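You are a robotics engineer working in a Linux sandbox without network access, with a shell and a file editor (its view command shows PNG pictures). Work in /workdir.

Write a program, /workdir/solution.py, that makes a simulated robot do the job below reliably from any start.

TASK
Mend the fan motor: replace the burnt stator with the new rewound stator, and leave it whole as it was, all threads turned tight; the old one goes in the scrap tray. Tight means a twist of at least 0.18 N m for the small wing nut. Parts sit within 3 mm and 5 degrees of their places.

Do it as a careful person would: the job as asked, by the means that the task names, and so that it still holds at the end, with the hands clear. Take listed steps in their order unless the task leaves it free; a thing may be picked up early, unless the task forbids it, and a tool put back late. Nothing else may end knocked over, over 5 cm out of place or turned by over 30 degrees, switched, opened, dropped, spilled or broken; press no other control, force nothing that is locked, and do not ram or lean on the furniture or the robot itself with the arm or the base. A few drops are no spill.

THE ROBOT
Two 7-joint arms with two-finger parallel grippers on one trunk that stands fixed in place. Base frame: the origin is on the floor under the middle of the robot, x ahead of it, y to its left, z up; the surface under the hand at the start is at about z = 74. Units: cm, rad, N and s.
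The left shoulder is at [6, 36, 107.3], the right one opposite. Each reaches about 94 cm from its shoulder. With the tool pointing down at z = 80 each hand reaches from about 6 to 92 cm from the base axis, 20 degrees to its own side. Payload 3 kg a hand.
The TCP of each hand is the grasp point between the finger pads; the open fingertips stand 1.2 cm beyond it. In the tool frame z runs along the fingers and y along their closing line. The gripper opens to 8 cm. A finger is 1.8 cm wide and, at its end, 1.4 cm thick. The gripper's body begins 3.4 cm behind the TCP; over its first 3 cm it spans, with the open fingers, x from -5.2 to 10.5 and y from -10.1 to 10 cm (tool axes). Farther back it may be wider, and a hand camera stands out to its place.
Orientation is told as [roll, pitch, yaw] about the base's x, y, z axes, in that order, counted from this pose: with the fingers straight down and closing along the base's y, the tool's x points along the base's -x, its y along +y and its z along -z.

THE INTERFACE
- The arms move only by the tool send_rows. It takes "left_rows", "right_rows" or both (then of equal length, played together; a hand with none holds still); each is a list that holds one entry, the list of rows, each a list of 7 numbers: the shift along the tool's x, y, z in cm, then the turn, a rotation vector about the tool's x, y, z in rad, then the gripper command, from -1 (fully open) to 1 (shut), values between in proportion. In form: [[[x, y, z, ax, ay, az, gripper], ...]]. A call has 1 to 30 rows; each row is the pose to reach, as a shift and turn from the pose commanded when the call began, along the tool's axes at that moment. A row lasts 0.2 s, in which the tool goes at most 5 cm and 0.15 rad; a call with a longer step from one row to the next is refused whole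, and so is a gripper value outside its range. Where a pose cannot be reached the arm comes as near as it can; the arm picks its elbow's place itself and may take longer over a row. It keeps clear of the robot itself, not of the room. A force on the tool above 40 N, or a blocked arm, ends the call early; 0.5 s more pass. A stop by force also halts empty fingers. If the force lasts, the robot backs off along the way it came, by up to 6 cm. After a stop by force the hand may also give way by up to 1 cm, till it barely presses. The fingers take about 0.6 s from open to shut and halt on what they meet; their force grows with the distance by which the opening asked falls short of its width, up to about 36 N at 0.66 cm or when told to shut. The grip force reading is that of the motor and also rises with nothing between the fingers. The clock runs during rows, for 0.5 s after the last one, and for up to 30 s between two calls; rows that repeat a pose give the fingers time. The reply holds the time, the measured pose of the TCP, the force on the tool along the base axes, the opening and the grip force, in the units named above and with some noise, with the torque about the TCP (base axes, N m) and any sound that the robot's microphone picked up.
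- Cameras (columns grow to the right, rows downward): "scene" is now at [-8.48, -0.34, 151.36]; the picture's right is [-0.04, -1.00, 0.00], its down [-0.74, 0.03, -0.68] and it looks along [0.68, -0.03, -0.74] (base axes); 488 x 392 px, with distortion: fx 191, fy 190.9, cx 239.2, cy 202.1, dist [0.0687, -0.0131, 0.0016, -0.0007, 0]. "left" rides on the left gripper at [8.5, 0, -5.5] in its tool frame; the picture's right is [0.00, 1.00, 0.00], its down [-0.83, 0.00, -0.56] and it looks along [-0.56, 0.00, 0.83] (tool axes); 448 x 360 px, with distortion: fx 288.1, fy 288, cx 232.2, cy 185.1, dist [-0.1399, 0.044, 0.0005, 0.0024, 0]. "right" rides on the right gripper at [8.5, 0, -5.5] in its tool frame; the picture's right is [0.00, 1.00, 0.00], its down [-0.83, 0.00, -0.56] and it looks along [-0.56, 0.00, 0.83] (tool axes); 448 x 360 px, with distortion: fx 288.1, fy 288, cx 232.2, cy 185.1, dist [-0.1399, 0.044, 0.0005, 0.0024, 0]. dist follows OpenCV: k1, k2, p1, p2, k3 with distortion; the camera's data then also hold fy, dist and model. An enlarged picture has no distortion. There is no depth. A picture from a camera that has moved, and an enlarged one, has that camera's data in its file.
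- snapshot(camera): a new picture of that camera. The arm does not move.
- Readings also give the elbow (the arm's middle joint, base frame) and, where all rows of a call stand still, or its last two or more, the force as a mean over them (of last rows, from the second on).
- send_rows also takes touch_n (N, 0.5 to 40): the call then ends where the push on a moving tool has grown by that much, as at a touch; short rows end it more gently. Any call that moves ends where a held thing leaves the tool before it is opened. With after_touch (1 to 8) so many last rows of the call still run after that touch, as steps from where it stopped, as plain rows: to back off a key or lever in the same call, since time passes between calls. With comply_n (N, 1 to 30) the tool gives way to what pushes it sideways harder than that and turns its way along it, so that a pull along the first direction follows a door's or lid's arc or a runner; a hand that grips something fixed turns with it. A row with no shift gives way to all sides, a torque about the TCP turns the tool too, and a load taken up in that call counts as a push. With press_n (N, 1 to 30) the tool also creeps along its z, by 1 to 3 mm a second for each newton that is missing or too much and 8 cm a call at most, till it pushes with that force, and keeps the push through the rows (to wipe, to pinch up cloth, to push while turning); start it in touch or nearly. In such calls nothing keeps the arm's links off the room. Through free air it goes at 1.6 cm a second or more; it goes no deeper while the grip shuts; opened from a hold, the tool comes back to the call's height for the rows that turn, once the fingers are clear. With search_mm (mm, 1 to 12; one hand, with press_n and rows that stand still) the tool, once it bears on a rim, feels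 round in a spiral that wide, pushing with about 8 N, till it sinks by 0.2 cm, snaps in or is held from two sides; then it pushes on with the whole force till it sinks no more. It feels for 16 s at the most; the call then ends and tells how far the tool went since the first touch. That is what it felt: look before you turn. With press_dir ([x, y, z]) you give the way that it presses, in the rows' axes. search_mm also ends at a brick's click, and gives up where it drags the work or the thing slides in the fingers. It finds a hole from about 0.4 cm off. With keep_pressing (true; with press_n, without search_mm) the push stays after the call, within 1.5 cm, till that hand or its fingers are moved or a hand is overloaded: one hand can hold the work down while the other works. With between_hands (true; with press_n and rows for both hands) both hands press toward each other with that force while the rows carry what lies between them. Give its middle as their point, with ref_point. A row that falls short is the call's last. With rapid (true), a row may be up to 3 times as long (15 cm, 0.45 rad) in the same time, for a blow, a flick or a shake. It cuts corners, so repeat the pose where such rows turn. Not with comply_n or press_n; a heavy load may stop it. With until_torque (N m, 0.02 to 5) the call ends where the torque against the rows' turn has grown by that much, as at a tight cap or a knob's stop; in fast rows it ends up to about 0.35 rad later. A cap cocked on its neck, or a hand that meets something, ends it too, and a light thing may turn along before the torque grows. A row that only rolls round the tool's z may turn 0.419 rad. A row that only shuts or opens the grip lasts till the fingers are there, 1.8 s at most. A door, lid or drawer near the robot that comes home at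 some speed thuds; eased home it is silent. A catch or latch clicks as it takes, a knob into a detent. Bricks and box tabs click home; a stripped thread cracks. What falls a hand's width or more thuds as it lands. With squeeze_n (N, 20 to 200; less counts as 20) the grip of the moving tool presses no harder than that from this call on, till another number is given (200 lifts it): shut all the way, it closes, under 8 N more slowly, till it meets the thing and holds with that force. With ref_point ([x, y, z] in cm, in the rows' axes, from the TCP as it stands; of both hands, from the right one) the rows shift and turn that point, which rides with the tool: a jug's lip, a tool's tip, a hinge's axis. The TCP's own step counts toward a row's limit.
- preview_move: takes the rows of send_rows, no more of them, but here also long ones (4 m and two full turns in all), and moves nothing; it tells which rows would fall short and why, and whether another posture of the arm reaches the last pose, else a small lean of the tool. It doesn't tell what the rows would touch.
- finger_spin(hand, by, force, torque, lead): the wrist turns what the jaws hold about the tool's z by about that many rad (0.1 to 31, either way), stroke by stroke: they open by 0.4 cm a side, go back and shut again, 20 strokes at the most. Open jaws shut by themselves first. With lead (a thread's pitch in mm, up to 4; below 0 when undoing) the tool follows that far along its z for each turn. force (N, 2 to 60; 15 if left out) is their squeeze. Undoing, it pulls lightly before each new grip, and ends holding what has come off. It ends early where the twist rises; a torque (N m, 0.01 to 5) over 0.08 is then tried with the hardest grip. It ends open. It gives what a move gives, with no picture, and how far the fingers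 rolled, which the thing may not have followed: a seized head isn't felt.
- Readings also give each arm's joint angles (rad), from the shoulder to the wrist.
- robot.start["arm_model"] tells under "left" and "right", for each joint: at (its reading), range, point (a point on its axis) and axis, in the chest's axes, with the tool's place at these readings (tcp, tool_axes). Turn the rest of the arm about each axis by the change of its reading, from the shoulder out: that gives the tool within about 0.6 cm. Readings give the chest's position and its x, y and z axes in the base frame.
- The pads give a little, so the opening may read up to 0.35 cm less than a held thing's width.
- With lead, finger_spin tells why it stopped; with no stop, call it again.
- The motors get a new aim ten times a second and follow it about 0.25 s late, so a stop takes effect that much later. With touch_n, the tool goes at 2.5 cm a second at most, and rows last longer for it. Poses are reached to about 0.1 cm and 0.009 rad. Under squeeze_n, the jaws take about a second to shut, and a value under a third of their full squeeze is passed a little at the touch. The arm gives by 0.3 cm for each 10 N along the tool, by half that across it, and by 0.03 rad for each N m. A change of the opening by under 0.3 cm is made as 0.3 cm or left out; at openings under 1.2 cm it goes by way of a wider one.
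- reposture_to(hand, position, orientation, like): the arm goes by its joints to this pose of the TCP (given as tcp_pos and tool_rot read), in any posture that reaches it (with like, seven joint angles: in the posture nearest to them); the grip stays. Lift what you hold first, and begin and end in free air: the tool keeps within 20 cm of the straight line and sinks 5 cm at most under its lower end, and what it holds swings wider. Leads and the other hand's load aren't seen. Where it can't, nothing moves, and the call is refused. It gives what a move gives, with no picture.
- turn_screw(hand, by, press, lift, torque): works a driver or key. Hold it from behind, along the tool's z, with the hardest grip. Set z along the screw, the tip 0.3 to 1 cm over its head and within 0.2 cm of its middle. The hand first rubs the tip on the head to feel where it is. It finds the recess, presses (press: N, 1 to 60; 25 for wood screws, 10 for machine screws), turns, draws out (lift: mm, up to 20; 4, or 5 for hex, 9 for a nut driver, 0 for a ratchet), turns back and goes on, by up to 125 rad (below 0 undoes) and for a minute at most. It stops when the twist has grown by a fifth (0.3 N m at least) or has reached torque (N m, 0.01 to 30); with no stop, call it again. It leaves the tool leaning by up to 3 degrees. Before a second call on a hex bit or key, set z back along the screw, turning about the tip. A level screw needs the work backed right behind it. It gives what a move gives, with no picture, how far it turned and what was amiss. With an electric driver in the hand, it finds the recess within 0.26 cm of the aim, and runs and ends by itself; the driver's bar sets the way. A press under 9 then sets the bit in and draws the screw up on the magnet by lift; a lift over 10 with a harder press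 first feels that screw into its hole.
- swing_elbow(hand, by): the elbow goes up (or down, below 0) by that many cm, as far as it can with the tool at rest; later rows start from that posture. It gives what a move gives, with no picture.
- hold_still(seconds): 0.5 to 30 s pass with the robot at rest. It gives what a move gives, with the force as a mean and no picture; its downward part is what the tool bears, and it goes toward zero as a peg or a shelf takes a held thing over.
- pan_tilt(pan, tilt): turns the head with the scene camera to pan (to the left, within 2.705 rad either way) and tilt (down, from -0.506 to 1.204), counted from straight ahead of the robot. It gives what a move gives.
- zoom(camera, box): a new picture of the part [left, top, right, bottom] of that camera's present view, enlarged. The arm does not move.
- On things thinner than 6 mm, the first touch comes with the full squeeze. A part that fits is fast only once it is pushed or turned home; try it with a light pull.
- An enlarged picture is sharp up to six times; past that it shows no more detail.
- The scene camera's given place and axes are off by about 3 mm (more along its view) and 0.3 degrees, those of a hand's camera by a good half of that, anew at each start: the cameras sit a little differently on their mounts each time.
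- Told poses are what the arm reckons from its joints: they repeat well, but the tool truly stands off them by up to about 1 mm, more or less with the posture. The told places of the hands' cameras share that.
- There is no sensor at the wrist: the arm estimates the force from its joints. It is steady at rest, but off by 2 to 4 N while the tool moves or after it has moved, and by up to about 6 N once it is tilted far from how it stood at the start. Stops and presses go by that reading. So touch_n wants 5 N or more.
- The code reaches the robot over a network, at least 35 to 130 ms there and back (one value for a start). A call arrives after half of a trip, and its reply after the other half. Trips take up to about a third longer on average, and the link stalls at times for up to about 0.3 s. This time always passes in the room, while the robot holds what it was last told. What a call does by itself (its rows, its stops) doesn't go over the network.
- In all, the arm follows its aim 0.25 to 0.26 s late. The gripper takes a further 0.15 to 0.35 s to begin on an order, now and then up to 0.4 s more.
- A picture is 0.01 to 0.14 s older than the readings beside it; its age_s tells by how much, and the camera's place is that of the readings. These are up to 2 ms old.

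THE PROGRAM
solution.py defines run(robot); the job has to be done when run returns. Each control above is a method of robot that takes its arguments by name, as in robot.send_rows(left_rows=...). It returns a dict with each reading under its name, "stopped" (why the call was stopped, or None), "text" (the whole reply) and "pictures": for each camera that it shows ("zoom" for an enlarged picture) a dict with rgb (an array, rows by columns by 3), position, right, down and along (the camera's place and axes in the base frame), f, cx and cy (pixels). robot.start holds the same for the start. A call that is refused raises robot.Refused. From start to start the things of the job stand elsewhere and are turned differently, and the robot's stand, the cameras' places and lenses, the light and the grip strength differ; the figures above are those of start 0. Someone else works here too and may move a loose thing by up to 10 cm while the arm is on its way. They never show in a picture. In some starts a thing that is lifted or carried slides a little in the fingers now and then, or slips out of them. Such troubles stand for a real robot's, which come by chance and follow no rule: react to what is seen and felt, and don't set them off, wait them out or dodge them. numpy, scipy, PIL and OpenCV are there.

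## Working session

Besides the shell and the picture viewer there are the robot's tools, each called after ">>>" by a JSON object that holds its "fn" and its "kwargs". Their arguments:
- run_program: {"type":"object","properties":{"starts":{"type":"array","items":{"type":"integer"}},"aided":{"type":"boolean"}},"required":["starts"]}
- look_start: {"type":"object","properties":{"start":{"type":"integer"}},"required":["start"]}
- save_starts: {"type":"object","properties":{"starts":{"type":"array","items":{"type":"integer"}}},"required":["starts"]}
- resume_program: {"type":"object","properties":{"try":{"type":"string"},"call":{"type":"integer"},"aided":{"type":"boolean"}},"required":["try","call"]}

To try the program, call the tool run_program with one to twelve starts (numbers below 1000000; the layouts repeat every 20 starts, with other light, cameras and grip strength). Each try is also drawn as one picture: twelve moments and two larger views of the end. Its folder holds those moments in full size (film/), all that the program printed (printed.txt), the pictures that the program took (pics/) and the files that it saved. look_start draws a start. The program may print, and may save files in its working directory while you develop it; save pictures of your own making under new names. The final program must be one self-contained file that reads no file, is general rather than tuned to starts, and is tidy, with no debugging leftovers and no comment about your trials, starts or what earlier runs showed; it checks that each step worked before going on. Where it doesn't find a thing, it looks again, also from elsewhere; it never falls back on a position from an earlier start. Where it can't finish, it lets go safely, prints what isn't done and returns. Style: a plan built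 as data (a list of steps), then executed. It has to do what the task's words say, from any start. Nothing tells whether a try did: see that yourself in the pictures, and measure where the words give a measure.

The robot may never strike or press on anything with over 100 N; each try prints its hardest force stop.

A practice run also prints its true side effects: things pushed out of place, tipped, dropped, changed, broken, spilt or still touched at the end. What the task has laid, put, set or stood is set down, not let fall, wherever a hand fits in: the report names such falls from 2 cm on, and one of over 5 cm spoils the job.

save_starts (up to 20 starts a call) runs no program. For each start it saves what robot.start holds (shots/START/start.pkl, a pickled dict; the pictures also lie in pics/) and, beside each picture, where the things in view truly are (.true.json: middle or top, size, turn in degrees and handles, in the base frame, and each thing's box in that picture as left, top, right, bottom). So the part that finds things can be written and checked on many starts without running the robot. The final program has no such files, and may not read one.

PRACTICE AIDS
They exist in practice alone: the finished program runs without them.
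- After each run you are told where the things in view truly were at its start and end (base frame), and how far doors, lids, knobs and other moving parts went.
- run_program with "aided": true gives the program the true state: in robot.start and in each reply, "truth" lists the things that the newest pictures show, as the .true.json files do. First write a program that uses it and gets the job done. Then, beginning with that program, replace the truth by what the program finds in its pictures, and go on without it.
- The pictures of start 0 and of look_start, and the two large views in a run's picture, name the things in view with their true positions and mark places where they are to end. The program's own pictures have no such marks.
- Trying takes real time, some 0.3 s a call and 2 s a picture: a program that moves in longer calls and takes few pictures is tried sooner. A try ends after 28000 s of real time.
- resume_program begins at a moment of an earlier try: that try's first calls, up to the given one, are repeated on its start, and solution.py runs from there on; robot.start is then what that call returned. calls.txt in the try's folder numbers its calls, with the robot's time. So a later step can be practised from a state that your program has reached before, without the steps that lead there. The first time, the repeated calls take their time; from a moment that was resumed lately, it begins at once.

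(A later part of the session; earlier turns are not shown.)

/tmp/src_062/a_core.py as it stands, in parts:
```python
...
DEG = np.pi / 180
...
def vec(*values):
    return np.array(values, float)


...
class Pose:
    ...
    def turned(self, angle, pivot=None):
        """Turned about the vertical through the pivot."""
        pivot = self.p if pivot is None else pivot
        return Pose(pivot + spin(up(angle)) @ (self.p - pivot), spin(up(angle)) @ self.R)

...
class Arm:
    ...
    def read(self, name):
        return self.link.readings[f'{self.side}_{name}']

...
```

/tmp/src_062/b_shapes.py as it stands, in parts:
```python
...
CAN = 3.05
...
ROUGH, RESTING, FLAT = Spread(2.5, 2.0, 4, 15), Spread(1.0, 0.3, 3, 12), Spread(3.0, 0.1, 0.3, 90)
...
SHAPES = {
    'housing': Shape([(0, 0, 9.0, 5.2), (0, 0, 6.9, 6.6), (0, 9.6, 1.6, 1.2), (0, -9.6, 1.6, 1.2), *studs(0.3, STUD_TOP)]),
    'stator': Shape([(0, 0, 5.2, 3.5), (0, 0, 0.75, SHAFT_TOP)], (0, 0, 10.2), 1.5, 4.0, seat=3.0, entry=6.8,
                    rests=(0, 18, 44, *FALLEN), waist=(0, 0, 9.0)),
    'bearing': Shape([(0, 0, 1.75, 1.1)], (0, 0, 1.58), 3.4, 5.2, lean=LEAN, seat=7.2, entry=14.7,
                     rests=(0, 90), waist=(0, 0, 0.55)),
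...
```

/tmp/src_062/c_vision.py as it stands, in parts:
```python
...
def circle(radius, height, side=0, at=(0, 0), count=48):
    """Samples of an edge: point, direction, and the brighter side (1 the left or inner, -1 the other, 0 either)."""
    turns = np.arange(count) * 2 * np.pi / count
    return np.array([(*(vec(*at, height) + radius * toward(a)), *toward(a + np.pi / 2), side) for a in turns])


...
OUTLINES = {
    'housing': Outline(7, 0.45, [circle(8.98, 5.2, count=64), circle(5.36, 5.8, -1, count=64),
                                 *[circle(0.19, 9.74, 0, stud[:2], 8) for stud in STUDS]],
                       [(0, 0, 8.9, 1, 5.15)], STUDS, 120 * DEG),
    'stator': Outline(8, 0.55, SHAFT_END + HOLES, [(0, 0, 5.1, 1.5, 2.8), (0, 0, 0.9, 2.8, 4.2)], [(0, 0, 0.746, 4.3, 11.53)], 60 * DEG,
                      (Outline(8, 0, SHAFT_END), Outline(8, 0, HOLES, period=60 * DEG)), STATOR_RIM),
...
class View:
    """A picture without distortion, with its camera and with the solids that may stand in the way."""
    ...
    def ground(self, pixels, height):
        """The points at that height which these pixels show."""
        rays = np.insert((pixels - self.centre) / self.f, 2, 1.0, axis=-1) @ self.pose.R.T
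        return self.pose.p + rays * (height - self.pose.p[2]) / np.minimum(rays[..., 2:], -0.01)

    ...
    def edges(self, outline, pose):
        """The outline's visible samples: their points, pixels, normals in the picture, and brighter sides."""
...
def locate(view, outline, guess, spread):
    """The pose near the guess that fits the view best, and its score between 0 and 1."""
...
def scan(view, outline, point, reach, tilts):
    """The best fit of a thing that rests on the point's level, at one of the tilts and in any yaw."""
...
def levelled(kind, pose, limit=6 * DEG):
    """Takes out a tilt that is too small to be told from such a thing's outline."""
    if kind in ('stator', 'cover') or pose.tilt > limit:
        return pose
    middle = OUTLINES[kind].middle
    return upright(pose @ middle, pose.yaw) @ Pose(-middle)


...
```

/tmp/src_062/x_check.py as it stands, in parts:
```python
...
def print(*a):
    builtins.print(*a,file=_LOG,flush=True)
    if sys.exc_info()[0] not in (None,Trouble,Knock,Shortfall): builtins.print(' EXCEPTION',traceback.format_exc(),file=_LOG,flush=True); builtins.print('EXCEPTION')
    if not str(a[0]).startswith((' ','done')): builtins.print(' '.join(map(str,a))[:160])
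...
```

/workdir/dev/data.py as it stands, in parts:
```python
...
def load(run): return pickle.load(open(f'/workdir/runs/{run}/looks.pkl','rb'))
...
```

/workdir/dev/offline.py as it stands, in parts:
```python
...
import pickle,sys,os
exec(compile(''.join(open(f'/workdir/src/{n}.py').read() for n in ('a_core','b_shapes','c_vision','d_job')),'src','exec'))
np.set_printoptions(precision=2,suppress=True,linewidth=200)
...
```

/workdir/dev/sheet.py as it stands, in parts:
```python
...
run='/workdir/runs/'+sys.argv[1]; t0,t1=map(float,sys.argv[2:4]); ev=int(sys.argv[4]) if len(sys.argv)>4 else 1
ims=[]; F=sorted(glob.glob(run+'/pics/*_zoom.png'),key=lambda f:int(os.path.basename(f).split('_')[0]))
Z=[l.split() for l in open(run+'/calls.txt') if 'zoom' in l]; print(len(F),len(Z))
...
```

View /tmp/m136.png

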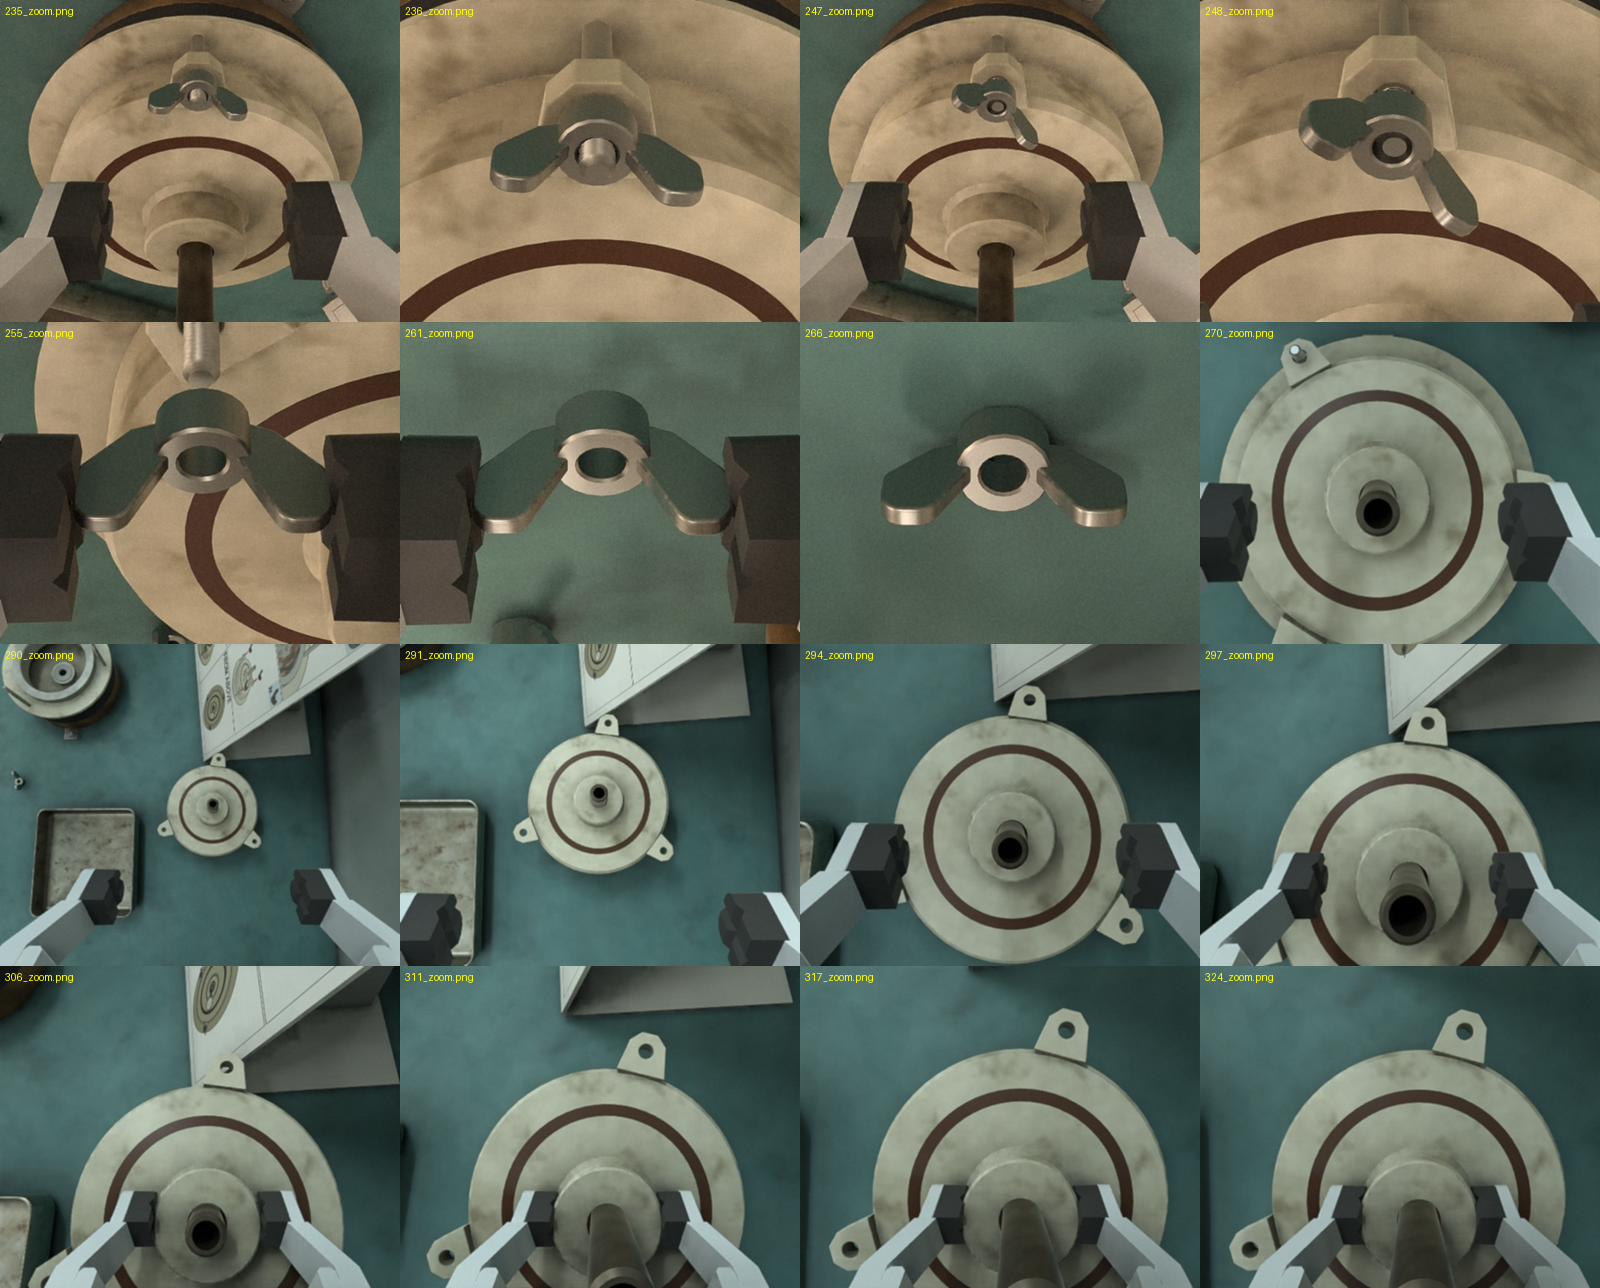

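View /workdir/runs/062_start142/film.png

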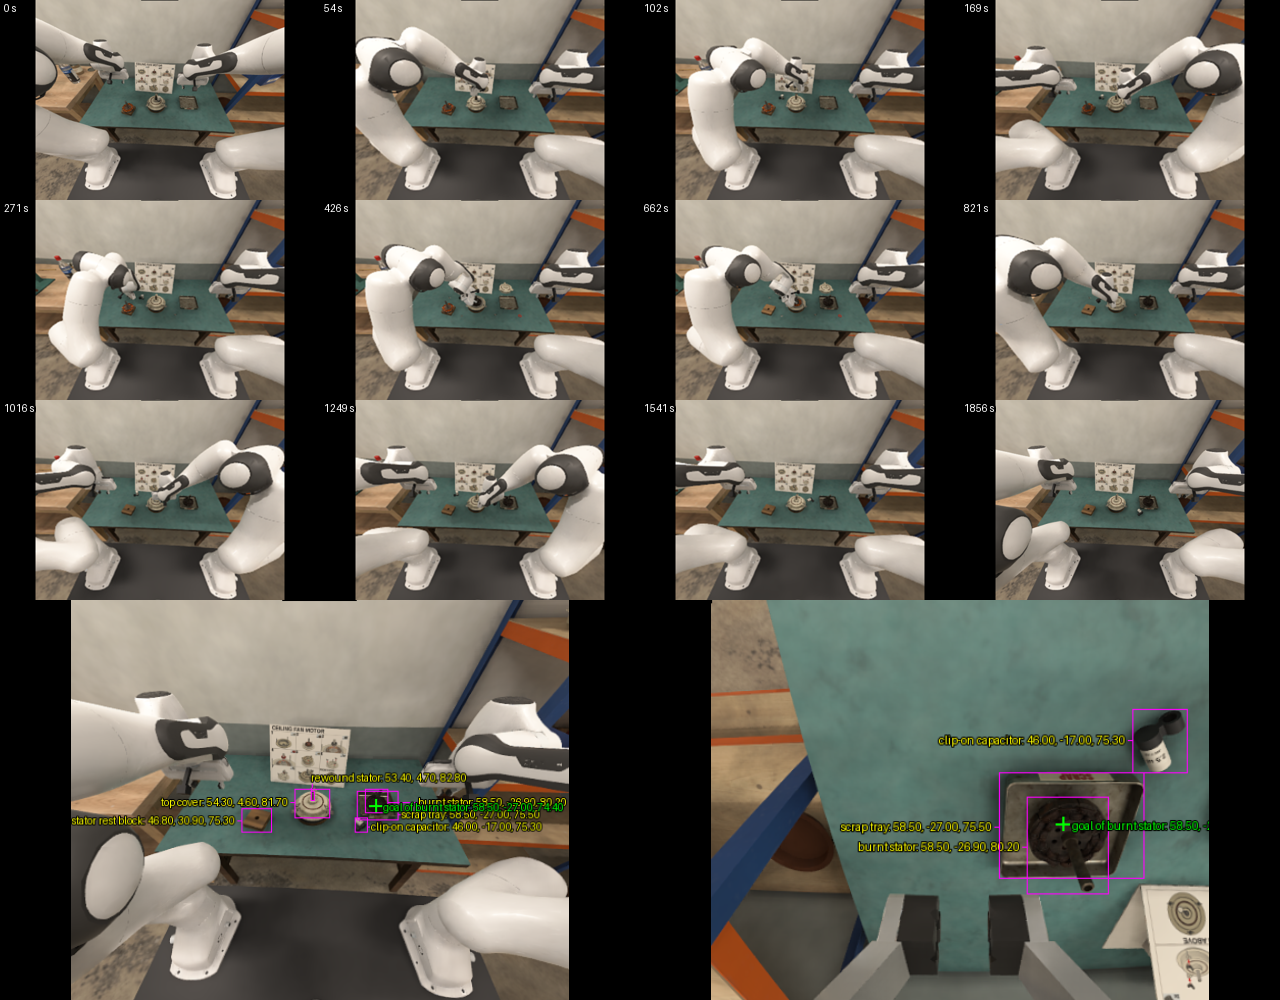

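```bash
cd /workdir; cat > dev/mont.py <<'EOF'
import sys,glob,json
from PIL import Image, ImageDraw
run,a,b=sys.argv[1],int(sys.argv[2]),int(sys.argv[3]); step=int(sys.argv[4]) if len(sys.argv)>4 else 1
num=lambda f:int(f.split('/')[-1].split('_')[0])
fs=sorted(glob.glob(f'/workdir/runs/{run}/pics/*_zoom.png'),key=num); fs=[f for f in fs if a<=num(f)<=b][::step][:30]
n=5 if len(fs)>12 else 4; w,h=(320,257) if n==5 else (400,322)
W=Image.new('RGB',(n*w,-(-len(fs)//n)*h))
for i,f in enumerate(fs):
    im=Image.open(f).resize((w,h)); j=json.load(open(f[:-3]+'json')); ImageDraw.Draw(im).text((5,5),f"{num(f)} {[round(x,1) for x in j['position']]}",fill=(255,255,0)); W.paste(im,(i%n*w,i//n*h))
W.save('/tmp/m.png'); print([num(f) for f in fs])
EOF
ls runs/062_start142/pics | grep zoom.png | sed 's/_zoom.png//' | sort -n | tail -130 | tr '\n' ' '; echo; awk '$2>1230' runs/062_start142/calls.txt | awk '{printf "%s:%s:%s ", $1,$2,substr($4,1,1)}' | cut -c1-5000
```

```text
535 540 544 547 548 551 553 563 572 578 582 587 590 596 599 601 607 611 613 614 624 625 656 658 666 668 670 674 680 684 686 687 697 698 725 726 746 748 754 757 759 765 772 774 778 780 781 790 791 816 817 849 850 871 872 901 902 923 924 941 942 963 964 967 968 969 972 984 991 992 997 1000 1003 1005 1011 1012 1013 1021 1022 1023 1029 1030 1031 1041 1042 1043 1055 1056 1057 1067 1068 1069 1078 1079 1080 1089 1090 1091 1107 1108 1112 1124 1133 1134 1137 1151 1160 1161 1168 1177 1187 1188 1191 1203 1213 1214 1221 1234 1244 1245 1251 1261 1268 1269 1277 1289 1296 1297 1303 1314 
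877:1230.4:s 878:1231.2:s 879:1236.5:s 880:1236.6:p 881:1241.5:s 882:1241.7:z 883:1241.9:z 884:1244.9:s 885:1246.0:s 886:1247.0:s 887:1248.0:s 888:1249.2:s 889:1250.1:s 890:1250.9:s 891:1251.7:s 892:1252.5:s 893:1254.2:s 894:1255.2:s 895:1256.3:s 896:1257.3:s 897:1258.5:s 898:1259.6:s 899:1260.5:s 900:1265.5:s 901:1265.6:p 902:1270.5:s 903:1270.6:z 904:1270.9:z 905:1271.1:p 906:1274.2:s 907:1274.3:z 908:1274.6:z 909:1274.9:z 910:1279.9:p 911:1283.5:s 912:1283.7:z 913:1284.3:p 914:1285.8:s 915:1288.3:s 916:1289.1:s 917:1290.0:s 918:1290.8:s 919:1291.7:s 920:1293.7:s 921:1295.1:s 922:1296.3:s 923:1297.4:s 924:1297.5:z 925:1298.3:p 926:1301.1:s 927:1306.2:s 928:1307.4:s 929:1308.8:s 930:1310.0:s 931:1310.2:z 932:1310.4:z 933:1316.3:p 934:1322.7:s 935:1325.4:s 936:1325.5:z 937:1326.1:p 938:1327.5:s 939:1327.6:z 940:1328.0:p 941:1329.0:s 942:1329.2:z 943:1331.8:s 944:1331.9:z 945:1333.7:s 946:1334.5:s 947:1336.0:s 948:1337.2:s 949:1338.2:s 950:1338.4:z 951:1338.9:z 952:1339.6:z 953:1344.0:s 954:1347.3:s 955:1348.1:s 956:1349.0:s 957:1349.8:s 958:1350.6:s 959:1351.6:s 960:1351.8:z 961:1352.2:z 962:1352.9:z 963:1356.9:s 964:1357.7:s 965:1358.5:s 966:1359.3:s 967:1360.2:s 968:1360.3:z 969:1360.8:z 970:1361.5:z 971:1365.5:s 972:1366.3:s 973:1367.1:s 974:1368.1:s 975:1369.3:s 976:1370.4:s 977:1370.6:p 978:1374.1:s 979:1375.1:s 980:1375.3:z 981:1375.7:z 982:1376.4:z 983:1380.7:s 984:1382.4:s 985:1384.2:s 986:1386.0:s 987:1387.2:s 988:1388.2:s 989:1388.5:p 990:1389.3:s 991:1394.3:s 992:1396.0:s 993:1396.1:z 994:1396.5:z 995:1397.1:z 996:1401.3:s 997:1402.7:s 998:1404.5:s 999:1406.3:s 1000:1407.5:s 1001:1408.6:s 1002:1408.8:p 1003:1409.9:s 1004:1416.1:s 1005:1416.2:z 1006:1416.7:z 1007:1417.4:z 1008:1421.6:s 1009:1422.9:s 1010:1424.6:s 1011:1426.4:s 1012:1427.6:s 1013:1428.7:s 1014:1428.9:p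 1015:1432.0:s 1016:1432.1:z 1017:1432.6:z 1018:1433.2:z 1019:1437.4:s 1020:1438.6:s 1021:1440.0:s 1022:1441.6:s 1023:1442.9:s 1024:1443.9:s 1025:1444.2:p 1026:1446.4:s 1027:1446.5:z 1028:1447.0:z 1029:1447.6:z 1030:1451.5:s 1031:1452.8:s 1032:1454.2:s 1033:1455.8:s 1034:1457.1:s 1035:1458.1:s 1036:1458.4:p 1037:1462.0:s 1038:1463.2:s 1039:1464.3:s 1040:1464.4:p 1041:1465.5:s 1042:1472.1:s 1043:1476.9:s 1044:1477.0:z 1045:1477.6:z 1046:1483.8:p 1047:1489.0:s 1048:1490.6:s 1049:1490.7:z 1050:1491.6:p 1051:1492.9:s 1052:1495.4:s 1053:1496.2:s 1054:1497.1:s 1055:1497.9:s 1056:1498.8:s 1057:1503.7:s 1058:1505.0:s 1059:1506.2:s 1060:1507.2:s 1061:1507.3:z 1062:1509.1:p 1063:1510.5:s 1064:1514.7:s 1065:1516.2:s 1066:1521.0:s 1067:1522.0:s 1068:1523.5:s 1069:1524.8:s 1070:1524.9:z 1071:1525.1:z 1072:1530.7:p 1073:1533.2:s 1074:1533.3:z 1075:1534.8:s 1076:1541.2:s 1077:1541.3:p 1078:1546.6:s 1079:1547.6:s 1080:1550.0:s 1081:1550.9:s 1082:1551.7:s 1083:1556.7:s 1084:1557.9:s 1085:1559.2:s 1086:1560.2:s 1087:1560.4:z 1088:1561.3:p 1089:1562.5:s 1090:1566.2:s 1091:1568.0:s 1092:1572.6:s 1093:1573.8:s 1094:1575.2:s 1095:1576.5:s 1096:1576.6:z 1097:1576.8:z 1098:1588.4:s 1099:1595.0:s 1100:1596.7:s 1101:1596.8:p 1102:1603.5:s 1103:1605.1:s 1104:1605.3:z 1105:1606.2:p 1106:1607.5:s 1107:1609.9:s 1108:1610.8:s 1109:1615.8:s 1110:1616.8:s 1111:1618.0:s 1112:1619.1:s 1113:1619.2:z 1114:1621.9:p 1115:1622.8:s 1116:1626.3:s 1117:1627.5:s 1118:1632.4:s 1119:1633.7:s 1120:1635.1:s 1121:1636.5:s 1122:1636.7:z 1123:1636.8:z 1124:1642.9:p 1125:1644.4:s 1126:1644.5:z 1127:1645.4:p 1128:1646.7:s 1129:1649.1:s 1130:1650.0:s 1131:1650.8:s 1132:1651.6:s 1133:1652.5:s 1134:1657.5:s 1135:1658.7:s 1136:1660.0:s 1137:1661.0:s 1138:1661.1:z 1139:1662.0:p 1140:1663.0:s 1141:1668.3:s 1142:1669.7:s 1143:1670.9:s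 1144:1675.9:s 1145:1677.2:s 1146:1678.7:s 1147:1680.1:s 1148:1680.3:z 1149:1680.4:z 1150:1686.7:s 1151:1693.4:s 1152:1695.2:s 1153:1695.4:p 1154:1701.4:s 1155:1702.8:s 1156:1703.0:z 1157:1703.9:p 1158:1704.9:s 1159:1706.2:s 1160:1707.5:s 1161:1709.9:s 1162:1710.8:s 1163:1711.6:s 1164:1716.3:s 1165:1717.6:s 1166:1718.8:s 1167:1719.9:s 1168:1720.0:z 1169:1721.4:p 1170:1722.4:s 1171:1728.0:s 1172:1730.7:s 1173:1731.7:s 1174:1736.2:s 1175:1737.4:s 1176:1738.8:s 1177:1740.1:s 1178:1740.2:z 1179:1740.4:z 1180:1746.1:s 1181:1749.8:s 1182:1749.9:p 1183:1750.2:p 1184:1753.3:s 1185:1753.4:z 1186:1754.2:p 1187:1755.5:s 1188:1757.9:s 1189:1758.8:s 1190:1759.7:s 1191:1761.7:s 1192:1763.0:s 1193:1764.2:s 1194:1765.2:s 1195:1765.4:z 1196:1766.2:p 1197:1767.3:s 1198:1772.0:s 1199:1773.2:s 1200:1774.7:s 1201:1775.9:s 1202:1776.0:z 1203:1776.4:z 1204:1783.7:s 1205:1784.8:s 1206:1787.6:s 1207:1787.8:p 1208:1788.1:p 1209:1793.5:s 1210:1794.4:s 1211:1794.5:z 1212:1795.3:p 1213:1796.2:s 1214:1797.5:s 1215:1798.4:s 1216:1800.8:s 1217:1801.7:s 1218:1803.7:s 1219:1805.0:s 1220:1806.2:s 1221:1807.2:s 1222:1807.4:z 1223:1808.2:p 1224:1809.2:s 1225:1813.8:s 1226:1815.1:s 1227:1816.5:s 1228:1817.8:s 1229:1817.9:z 1230:1818.1:z 1231:1824.5:s 1232:1830.0:s 1233:1830.1:p 1234:1830.4:p 1235:1833.5:s 1236:1833.6:z 1237:1834.3:p 1238:1837.2:s 1239:1838.0:s 1240:1840.4:s 1241:1841.3:s 1242:1842.1:s
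```

```bash
cd /workdir; python dev/mont.py 062_start142 963 1081; cp /tmp/m.png /tmp/m1.png; python dev/mont.py 062_start142 1089 1320
```

```text
[963, 964, 967, 968, 969, 972, 984, 991, 992, 997, 1000, 1003, 1005, 1011, 1012, 1013, 1021, 1022, 1023, 1029, 1030, 1031, 1041, 1042, 1043, 1055, 1056, 1057, 1067, 1068]
[1089, 1090, 1091, 1107, 1108, 1112, 1124, 1133, 1134, 1137, 1151, 1160, 1161, 1168, 1177, 1187, 1188, 1191, 1203, 1213, 1214, 1221, 1234, 1244, 1245, 1251, 1261, 1268, 1269, 1277]
```

View /tmp/m1.png

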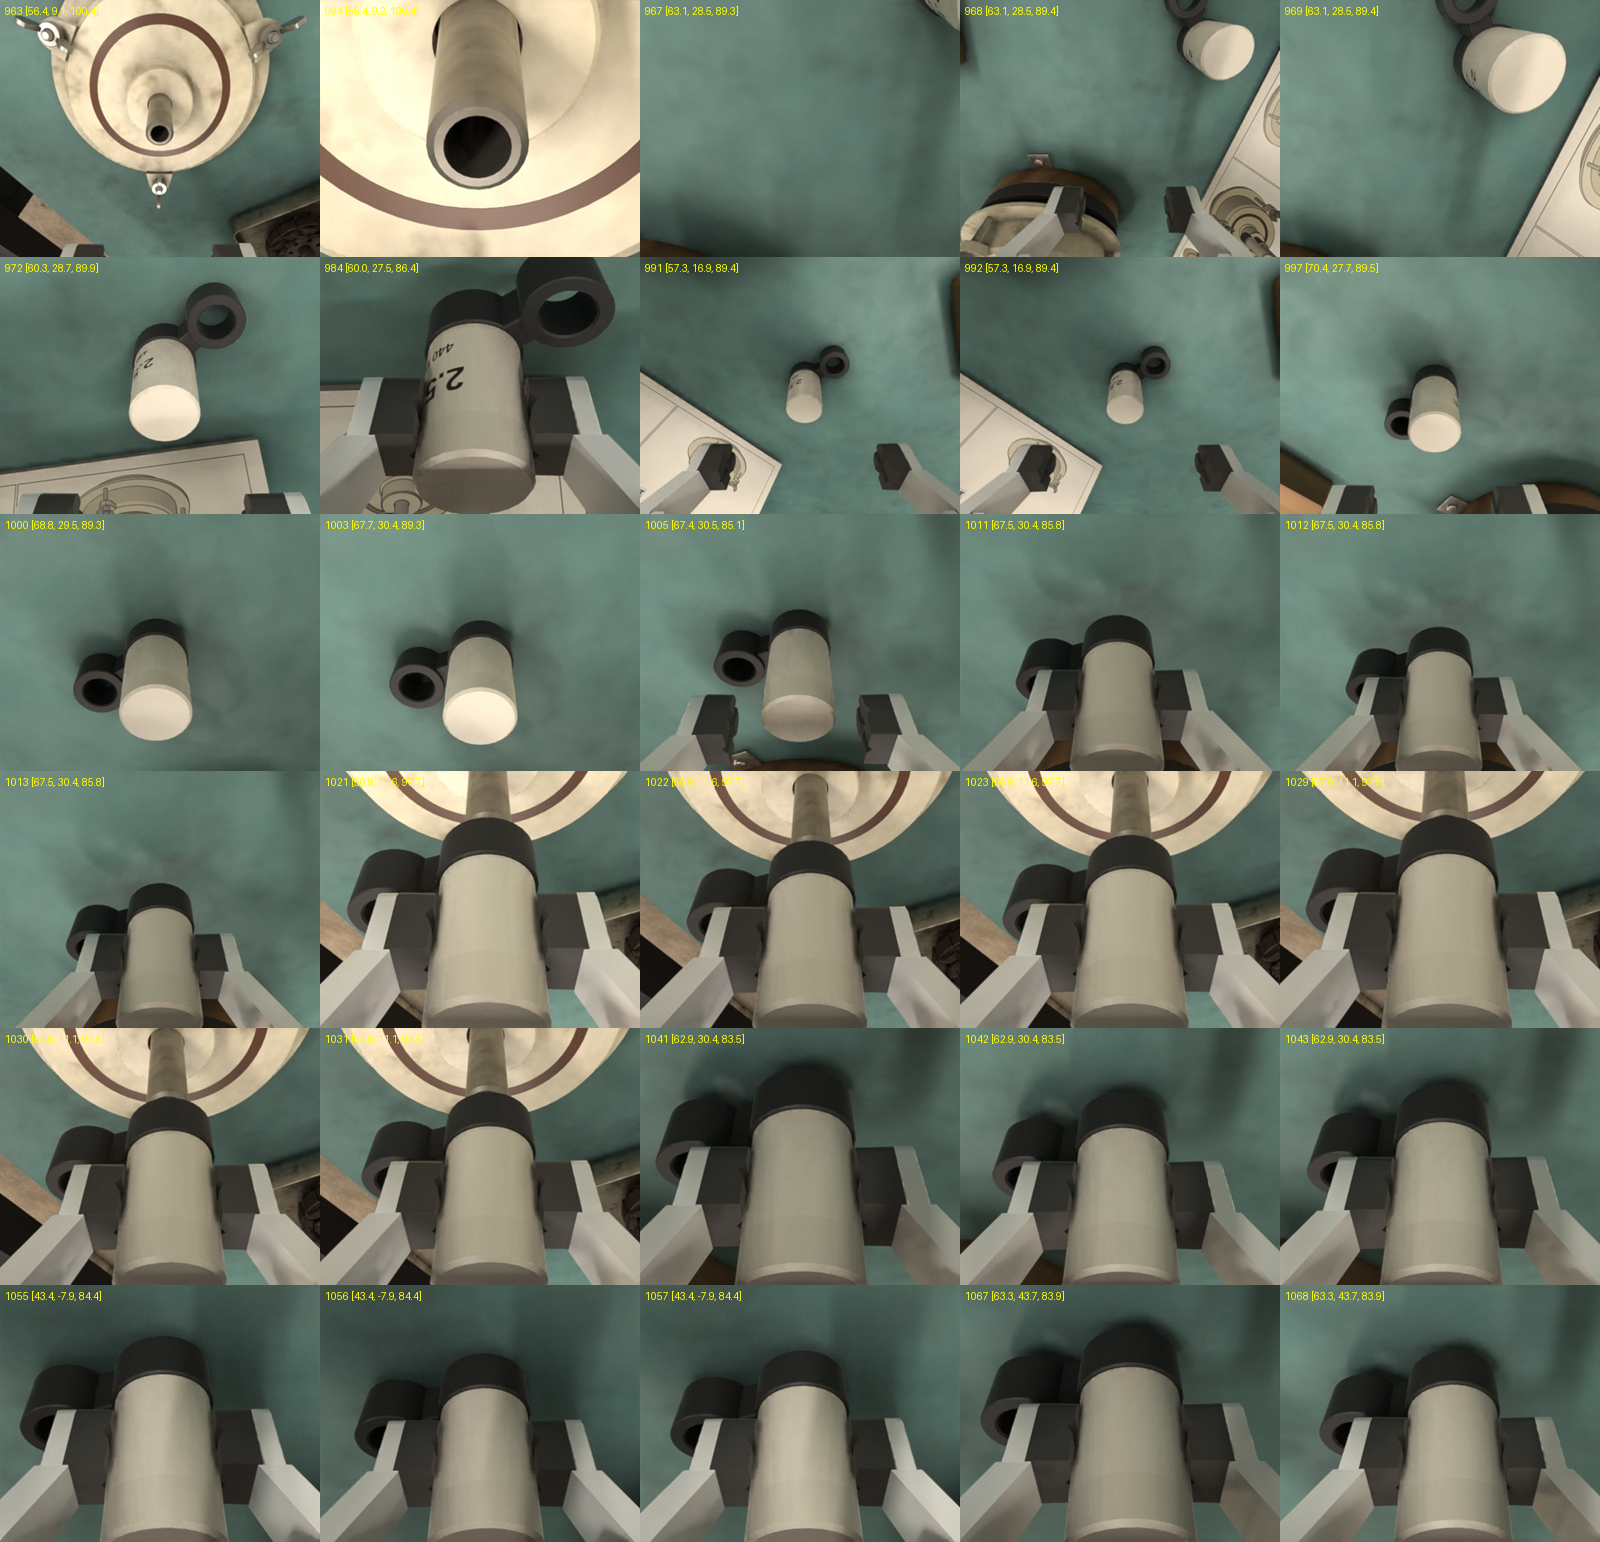

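View /tmp/m.png

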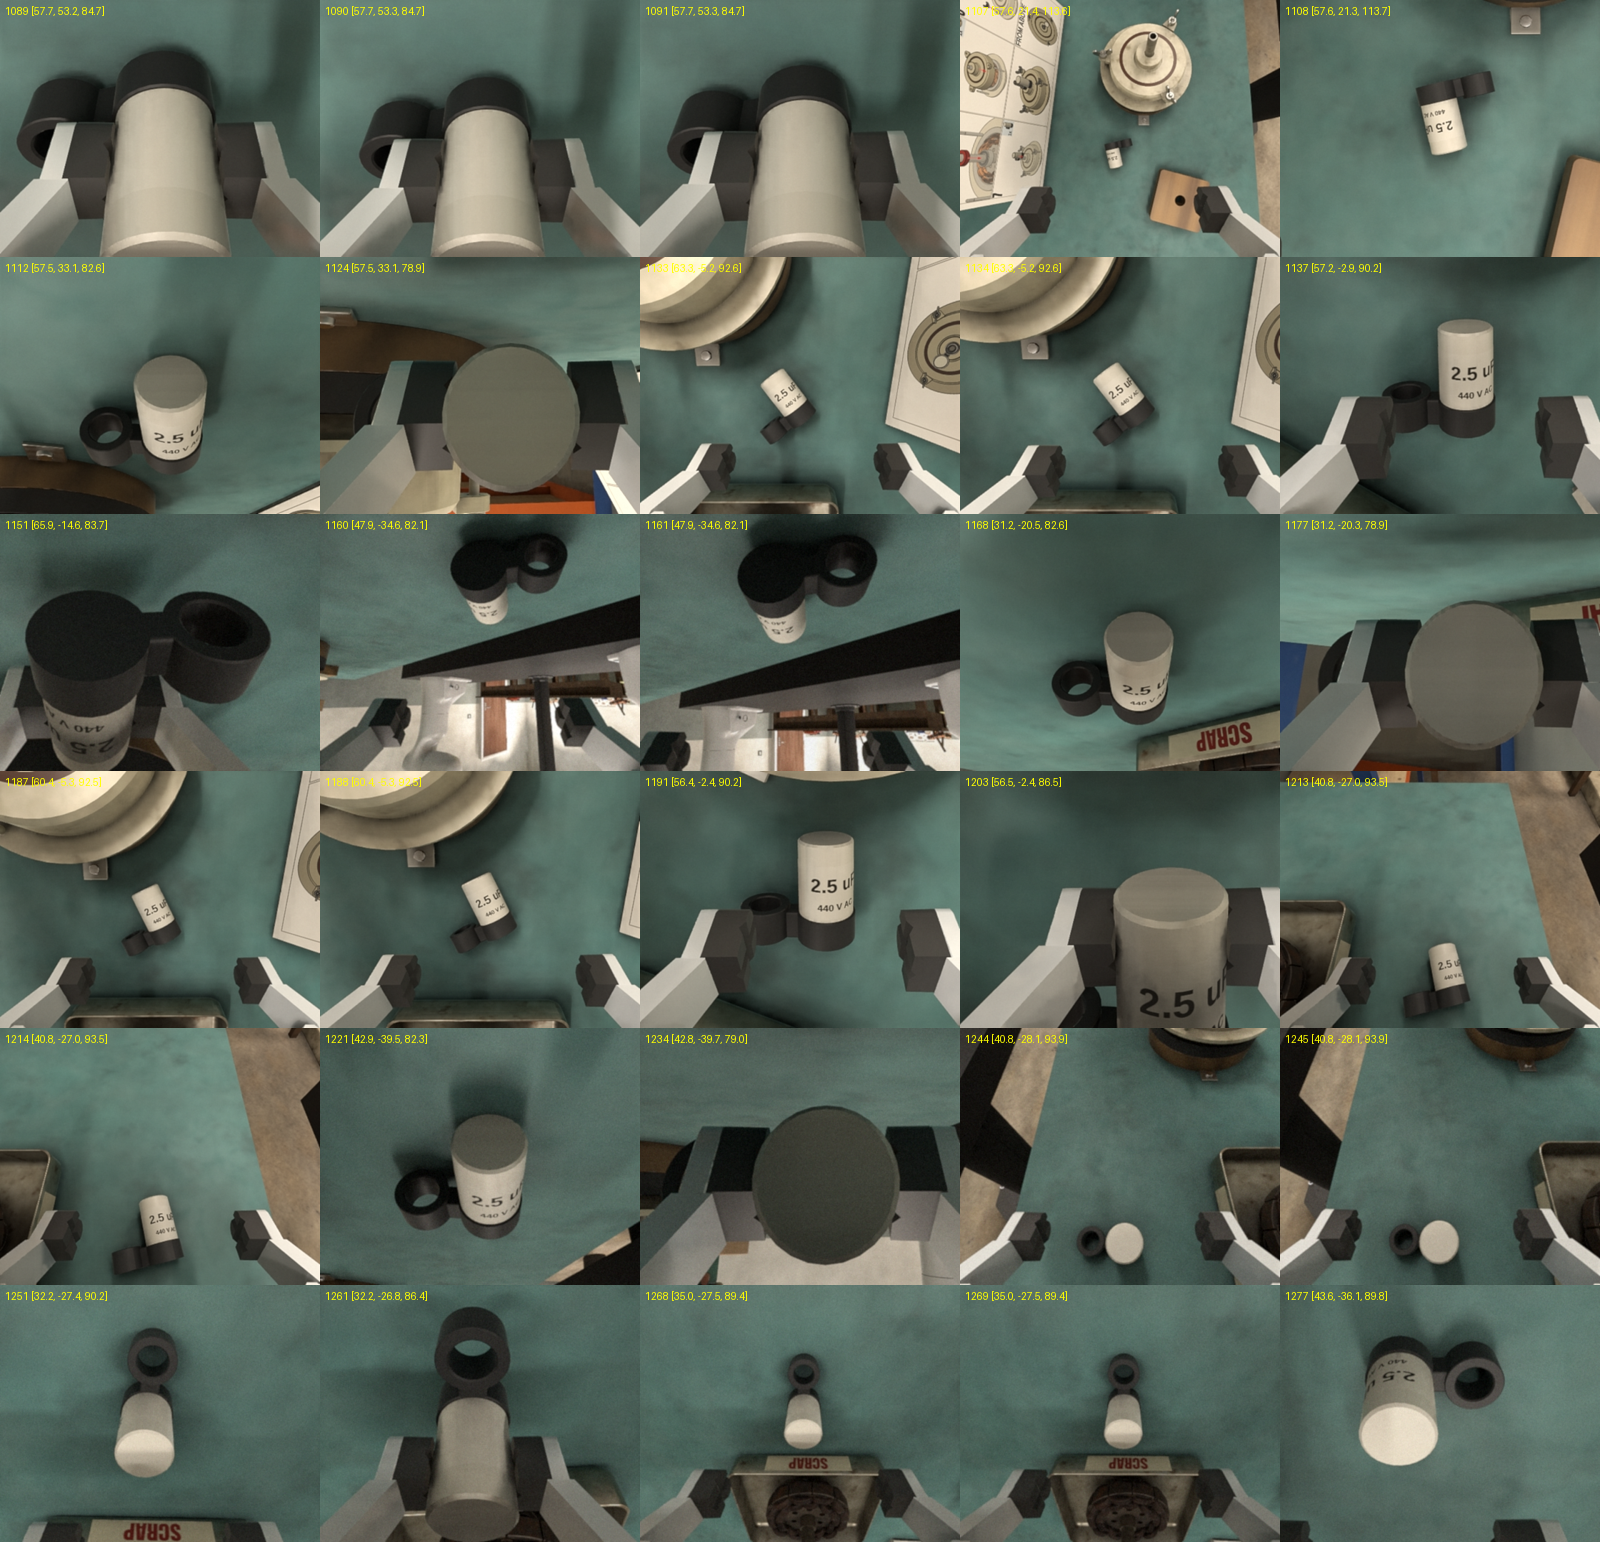

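```bash
cd /workdir; cat runs/062_start142/pics/992_zoom.json; echo; ls dev; cat > dev/pic.py <<'EOF'
import json,sys,numpy as np,cv2
from PIL import Image
src=''.join(open(f'/workdir/src/{f}.py').read()+'\n\n' for f in ('a_core','b_shapes','c_vision','d_job')); exec(src)
np.set_printoptions(precision=2,suppress=True,linewidth=200)
def load(run,n,width=None):
    j=json.load(open(f'/workdir/runs/{run}/pics/{n:03d}_zoom.json')); j['rgb']=np.array(Image.open(f'/workdir/runs/{run}/pics/{n:03d}_zoom.png').convert('RGB'))
    return View(j,[]),j
def draw(view,j,kind,pose,col=(255,255,0),im=None):
    im=j['rgb'].copy() if im is None else im
    for u,v in view.edges(OUTLINES[kind],pose)[1]: cv2.circle(im,(int(u),int(v)),1,col,-1)
    return im
EOF
cat > /tmp/t1.py <<'EOF'
exec(open('/workdir/dev/pic.py').read())
O=OUTLINES['capacitor']; ims=[]
for n,px in ((969,(.68,.25)),(972,(.52,.4)),(992,(.52,.5)),(997,(.48,.5)),(1000,(.48,.5)),(1003,(.48,.5)),(1005,(.48,.45))):
    v,j=load('062_start142',n); p=v.ground(v.size*px,75.5); p[2]=74
    s,pose=scan(v,O,p,3.5,SHAPES['capacitor'].rests); print(n,round(s,2),pose.p,pose@vec(CAN,0,0),round(pose.yaw/DEG),round(pose.tilt/DEG), 'cam yaw',round(np.arctan2(v.pose.R[1,0],v.pose.R[0,0])/DEG-90))
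    ims.append(draw(v,j,'capacitor',pose))
    if pose.tilt<20*DEG:
        pose=levelled('capacitor',pose,20*DEG)
        print('   ',[(k,round(locate(v,O,pose.turned(k*DEG,pose@vec(CAN,0,0)),RESTING)[0],2)) for k in range(0,360,30)])
ims.append(0*ims[0]); Image.fromarray(np.vstack([np.hstack(ims[:4]),np.hstack(ims[4:])])).save('/tmp/m.png')
EOF
python /tmp/t1.py
```

```text
{"position": [57.27, 16.93, 89.39], "right": [-0.7083, 0.7059, -0.001], "down": [0.5847, 0.5875, 0.5596], "along": [0.3956, 0.3957, -0.8288], "f": 256.1, "cx": 233.2, "cy": 185.8, "age_s": 0.042}
aided1.py
ba.py
base.py
build.sh
cmp.sh
crank_stats.py
crank_test.py
data.py
drop_small.py
ed.py
ev2.py
evalm.py
exp_head.py
fake.py
fall.py
grid.py
l15
lg.sh
lk.py
looks.py
mont.py
moved.py
nut_test.py
offline.py
redo.py
resume.py
sheet.py
spots.py
spots2.py
topple.py
969 0.75 [66.92 29.18 74.16] [68.38 26.51 74.2 ] -61 1 cam yaw -90
    [(0, 0.84), (30, 0.62), (60, 0.49), (90, 0.48), (120, 0.51), (150, 0.53), (180, 0.53), (210, 0.7), (240, 0.7), (270, 0.65), (300, 0.69), (330, 0.72)]
972 0.86 [67.03 29.18 74.19] [68.49 26.51 74.22] -61 1 cam yaw -15
    [(0, 0.87), (30, 0.57), (60, 0.44), (90, 0.5), (120, 0.51), (150, 0.53), (180, 0.54), (210, 0.81), (240, 0.8), (270, 0.58), (300, 0.55), (330, 0.61)]
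992 0.83 [60.4  23.44 74.17] [63.41 22.9  74.19] -10 1 cam yaw 45
    [(0, 0.85), (30, 0.58), (60, 0.43), (90, 0.47), (120, 0.49), (150, 0.49), (180, 0.53), (210, 0.78), (240, 0.78), (270, 0.64), (300, 0.55), (330, 0.64)]
997 0.83 [60.89 21.19 73.83] [63.29 23.07 73.95] 38 2 cam yaw -146
    [(0, 0.82), (30, 0.66), (60, 0.54), (90, 0.51), (120, 0.51), (150, 0.5), (180, 0.48), (210, 0.48), (240, 0.53), (270, 0.47), (300, 0.83), (330, 0.83)]
1000 0.86 [60.19 23.51 74.22] [63.2  22.99 74.16] -10 2 cam yaw -130
    [(0, 0.87), (30, 0.83), (60, 0.85), (90, 0.81), (120, 0.58), (150, 0.52), (180, 0.54), (210, 0.5), (240, 0.51), (270, 0.49), (300, 0.53), (330, 0.55)]
1003 0.86 [60.19 23.5  74.24] [63.19 22.98 74.17] -10 2 cam yaw -120
    [(0, 0.87), (30, 0.68), (60, 0.84), (90, 0.86), (120, 0.6), (150, 0.59), (180, 0.54), (210, 0.54), (240, 0.53), (270, 0.52), (300, 0.52), (330, 0.58)]
1005 0.82 [60.19 23.54 74.2 ] [63.21 23.1  74.14] -8 1 cam yaw -119
    [(0, 0.85), (30, 0.64), (60, 0.8), (90, 0.8), (120, 0.56), (150, 0.49), (180, 0.51), (210, 0.5), (240, 0.49), (270, 0.47), (300, 0.5), (330, 0.56)]
```

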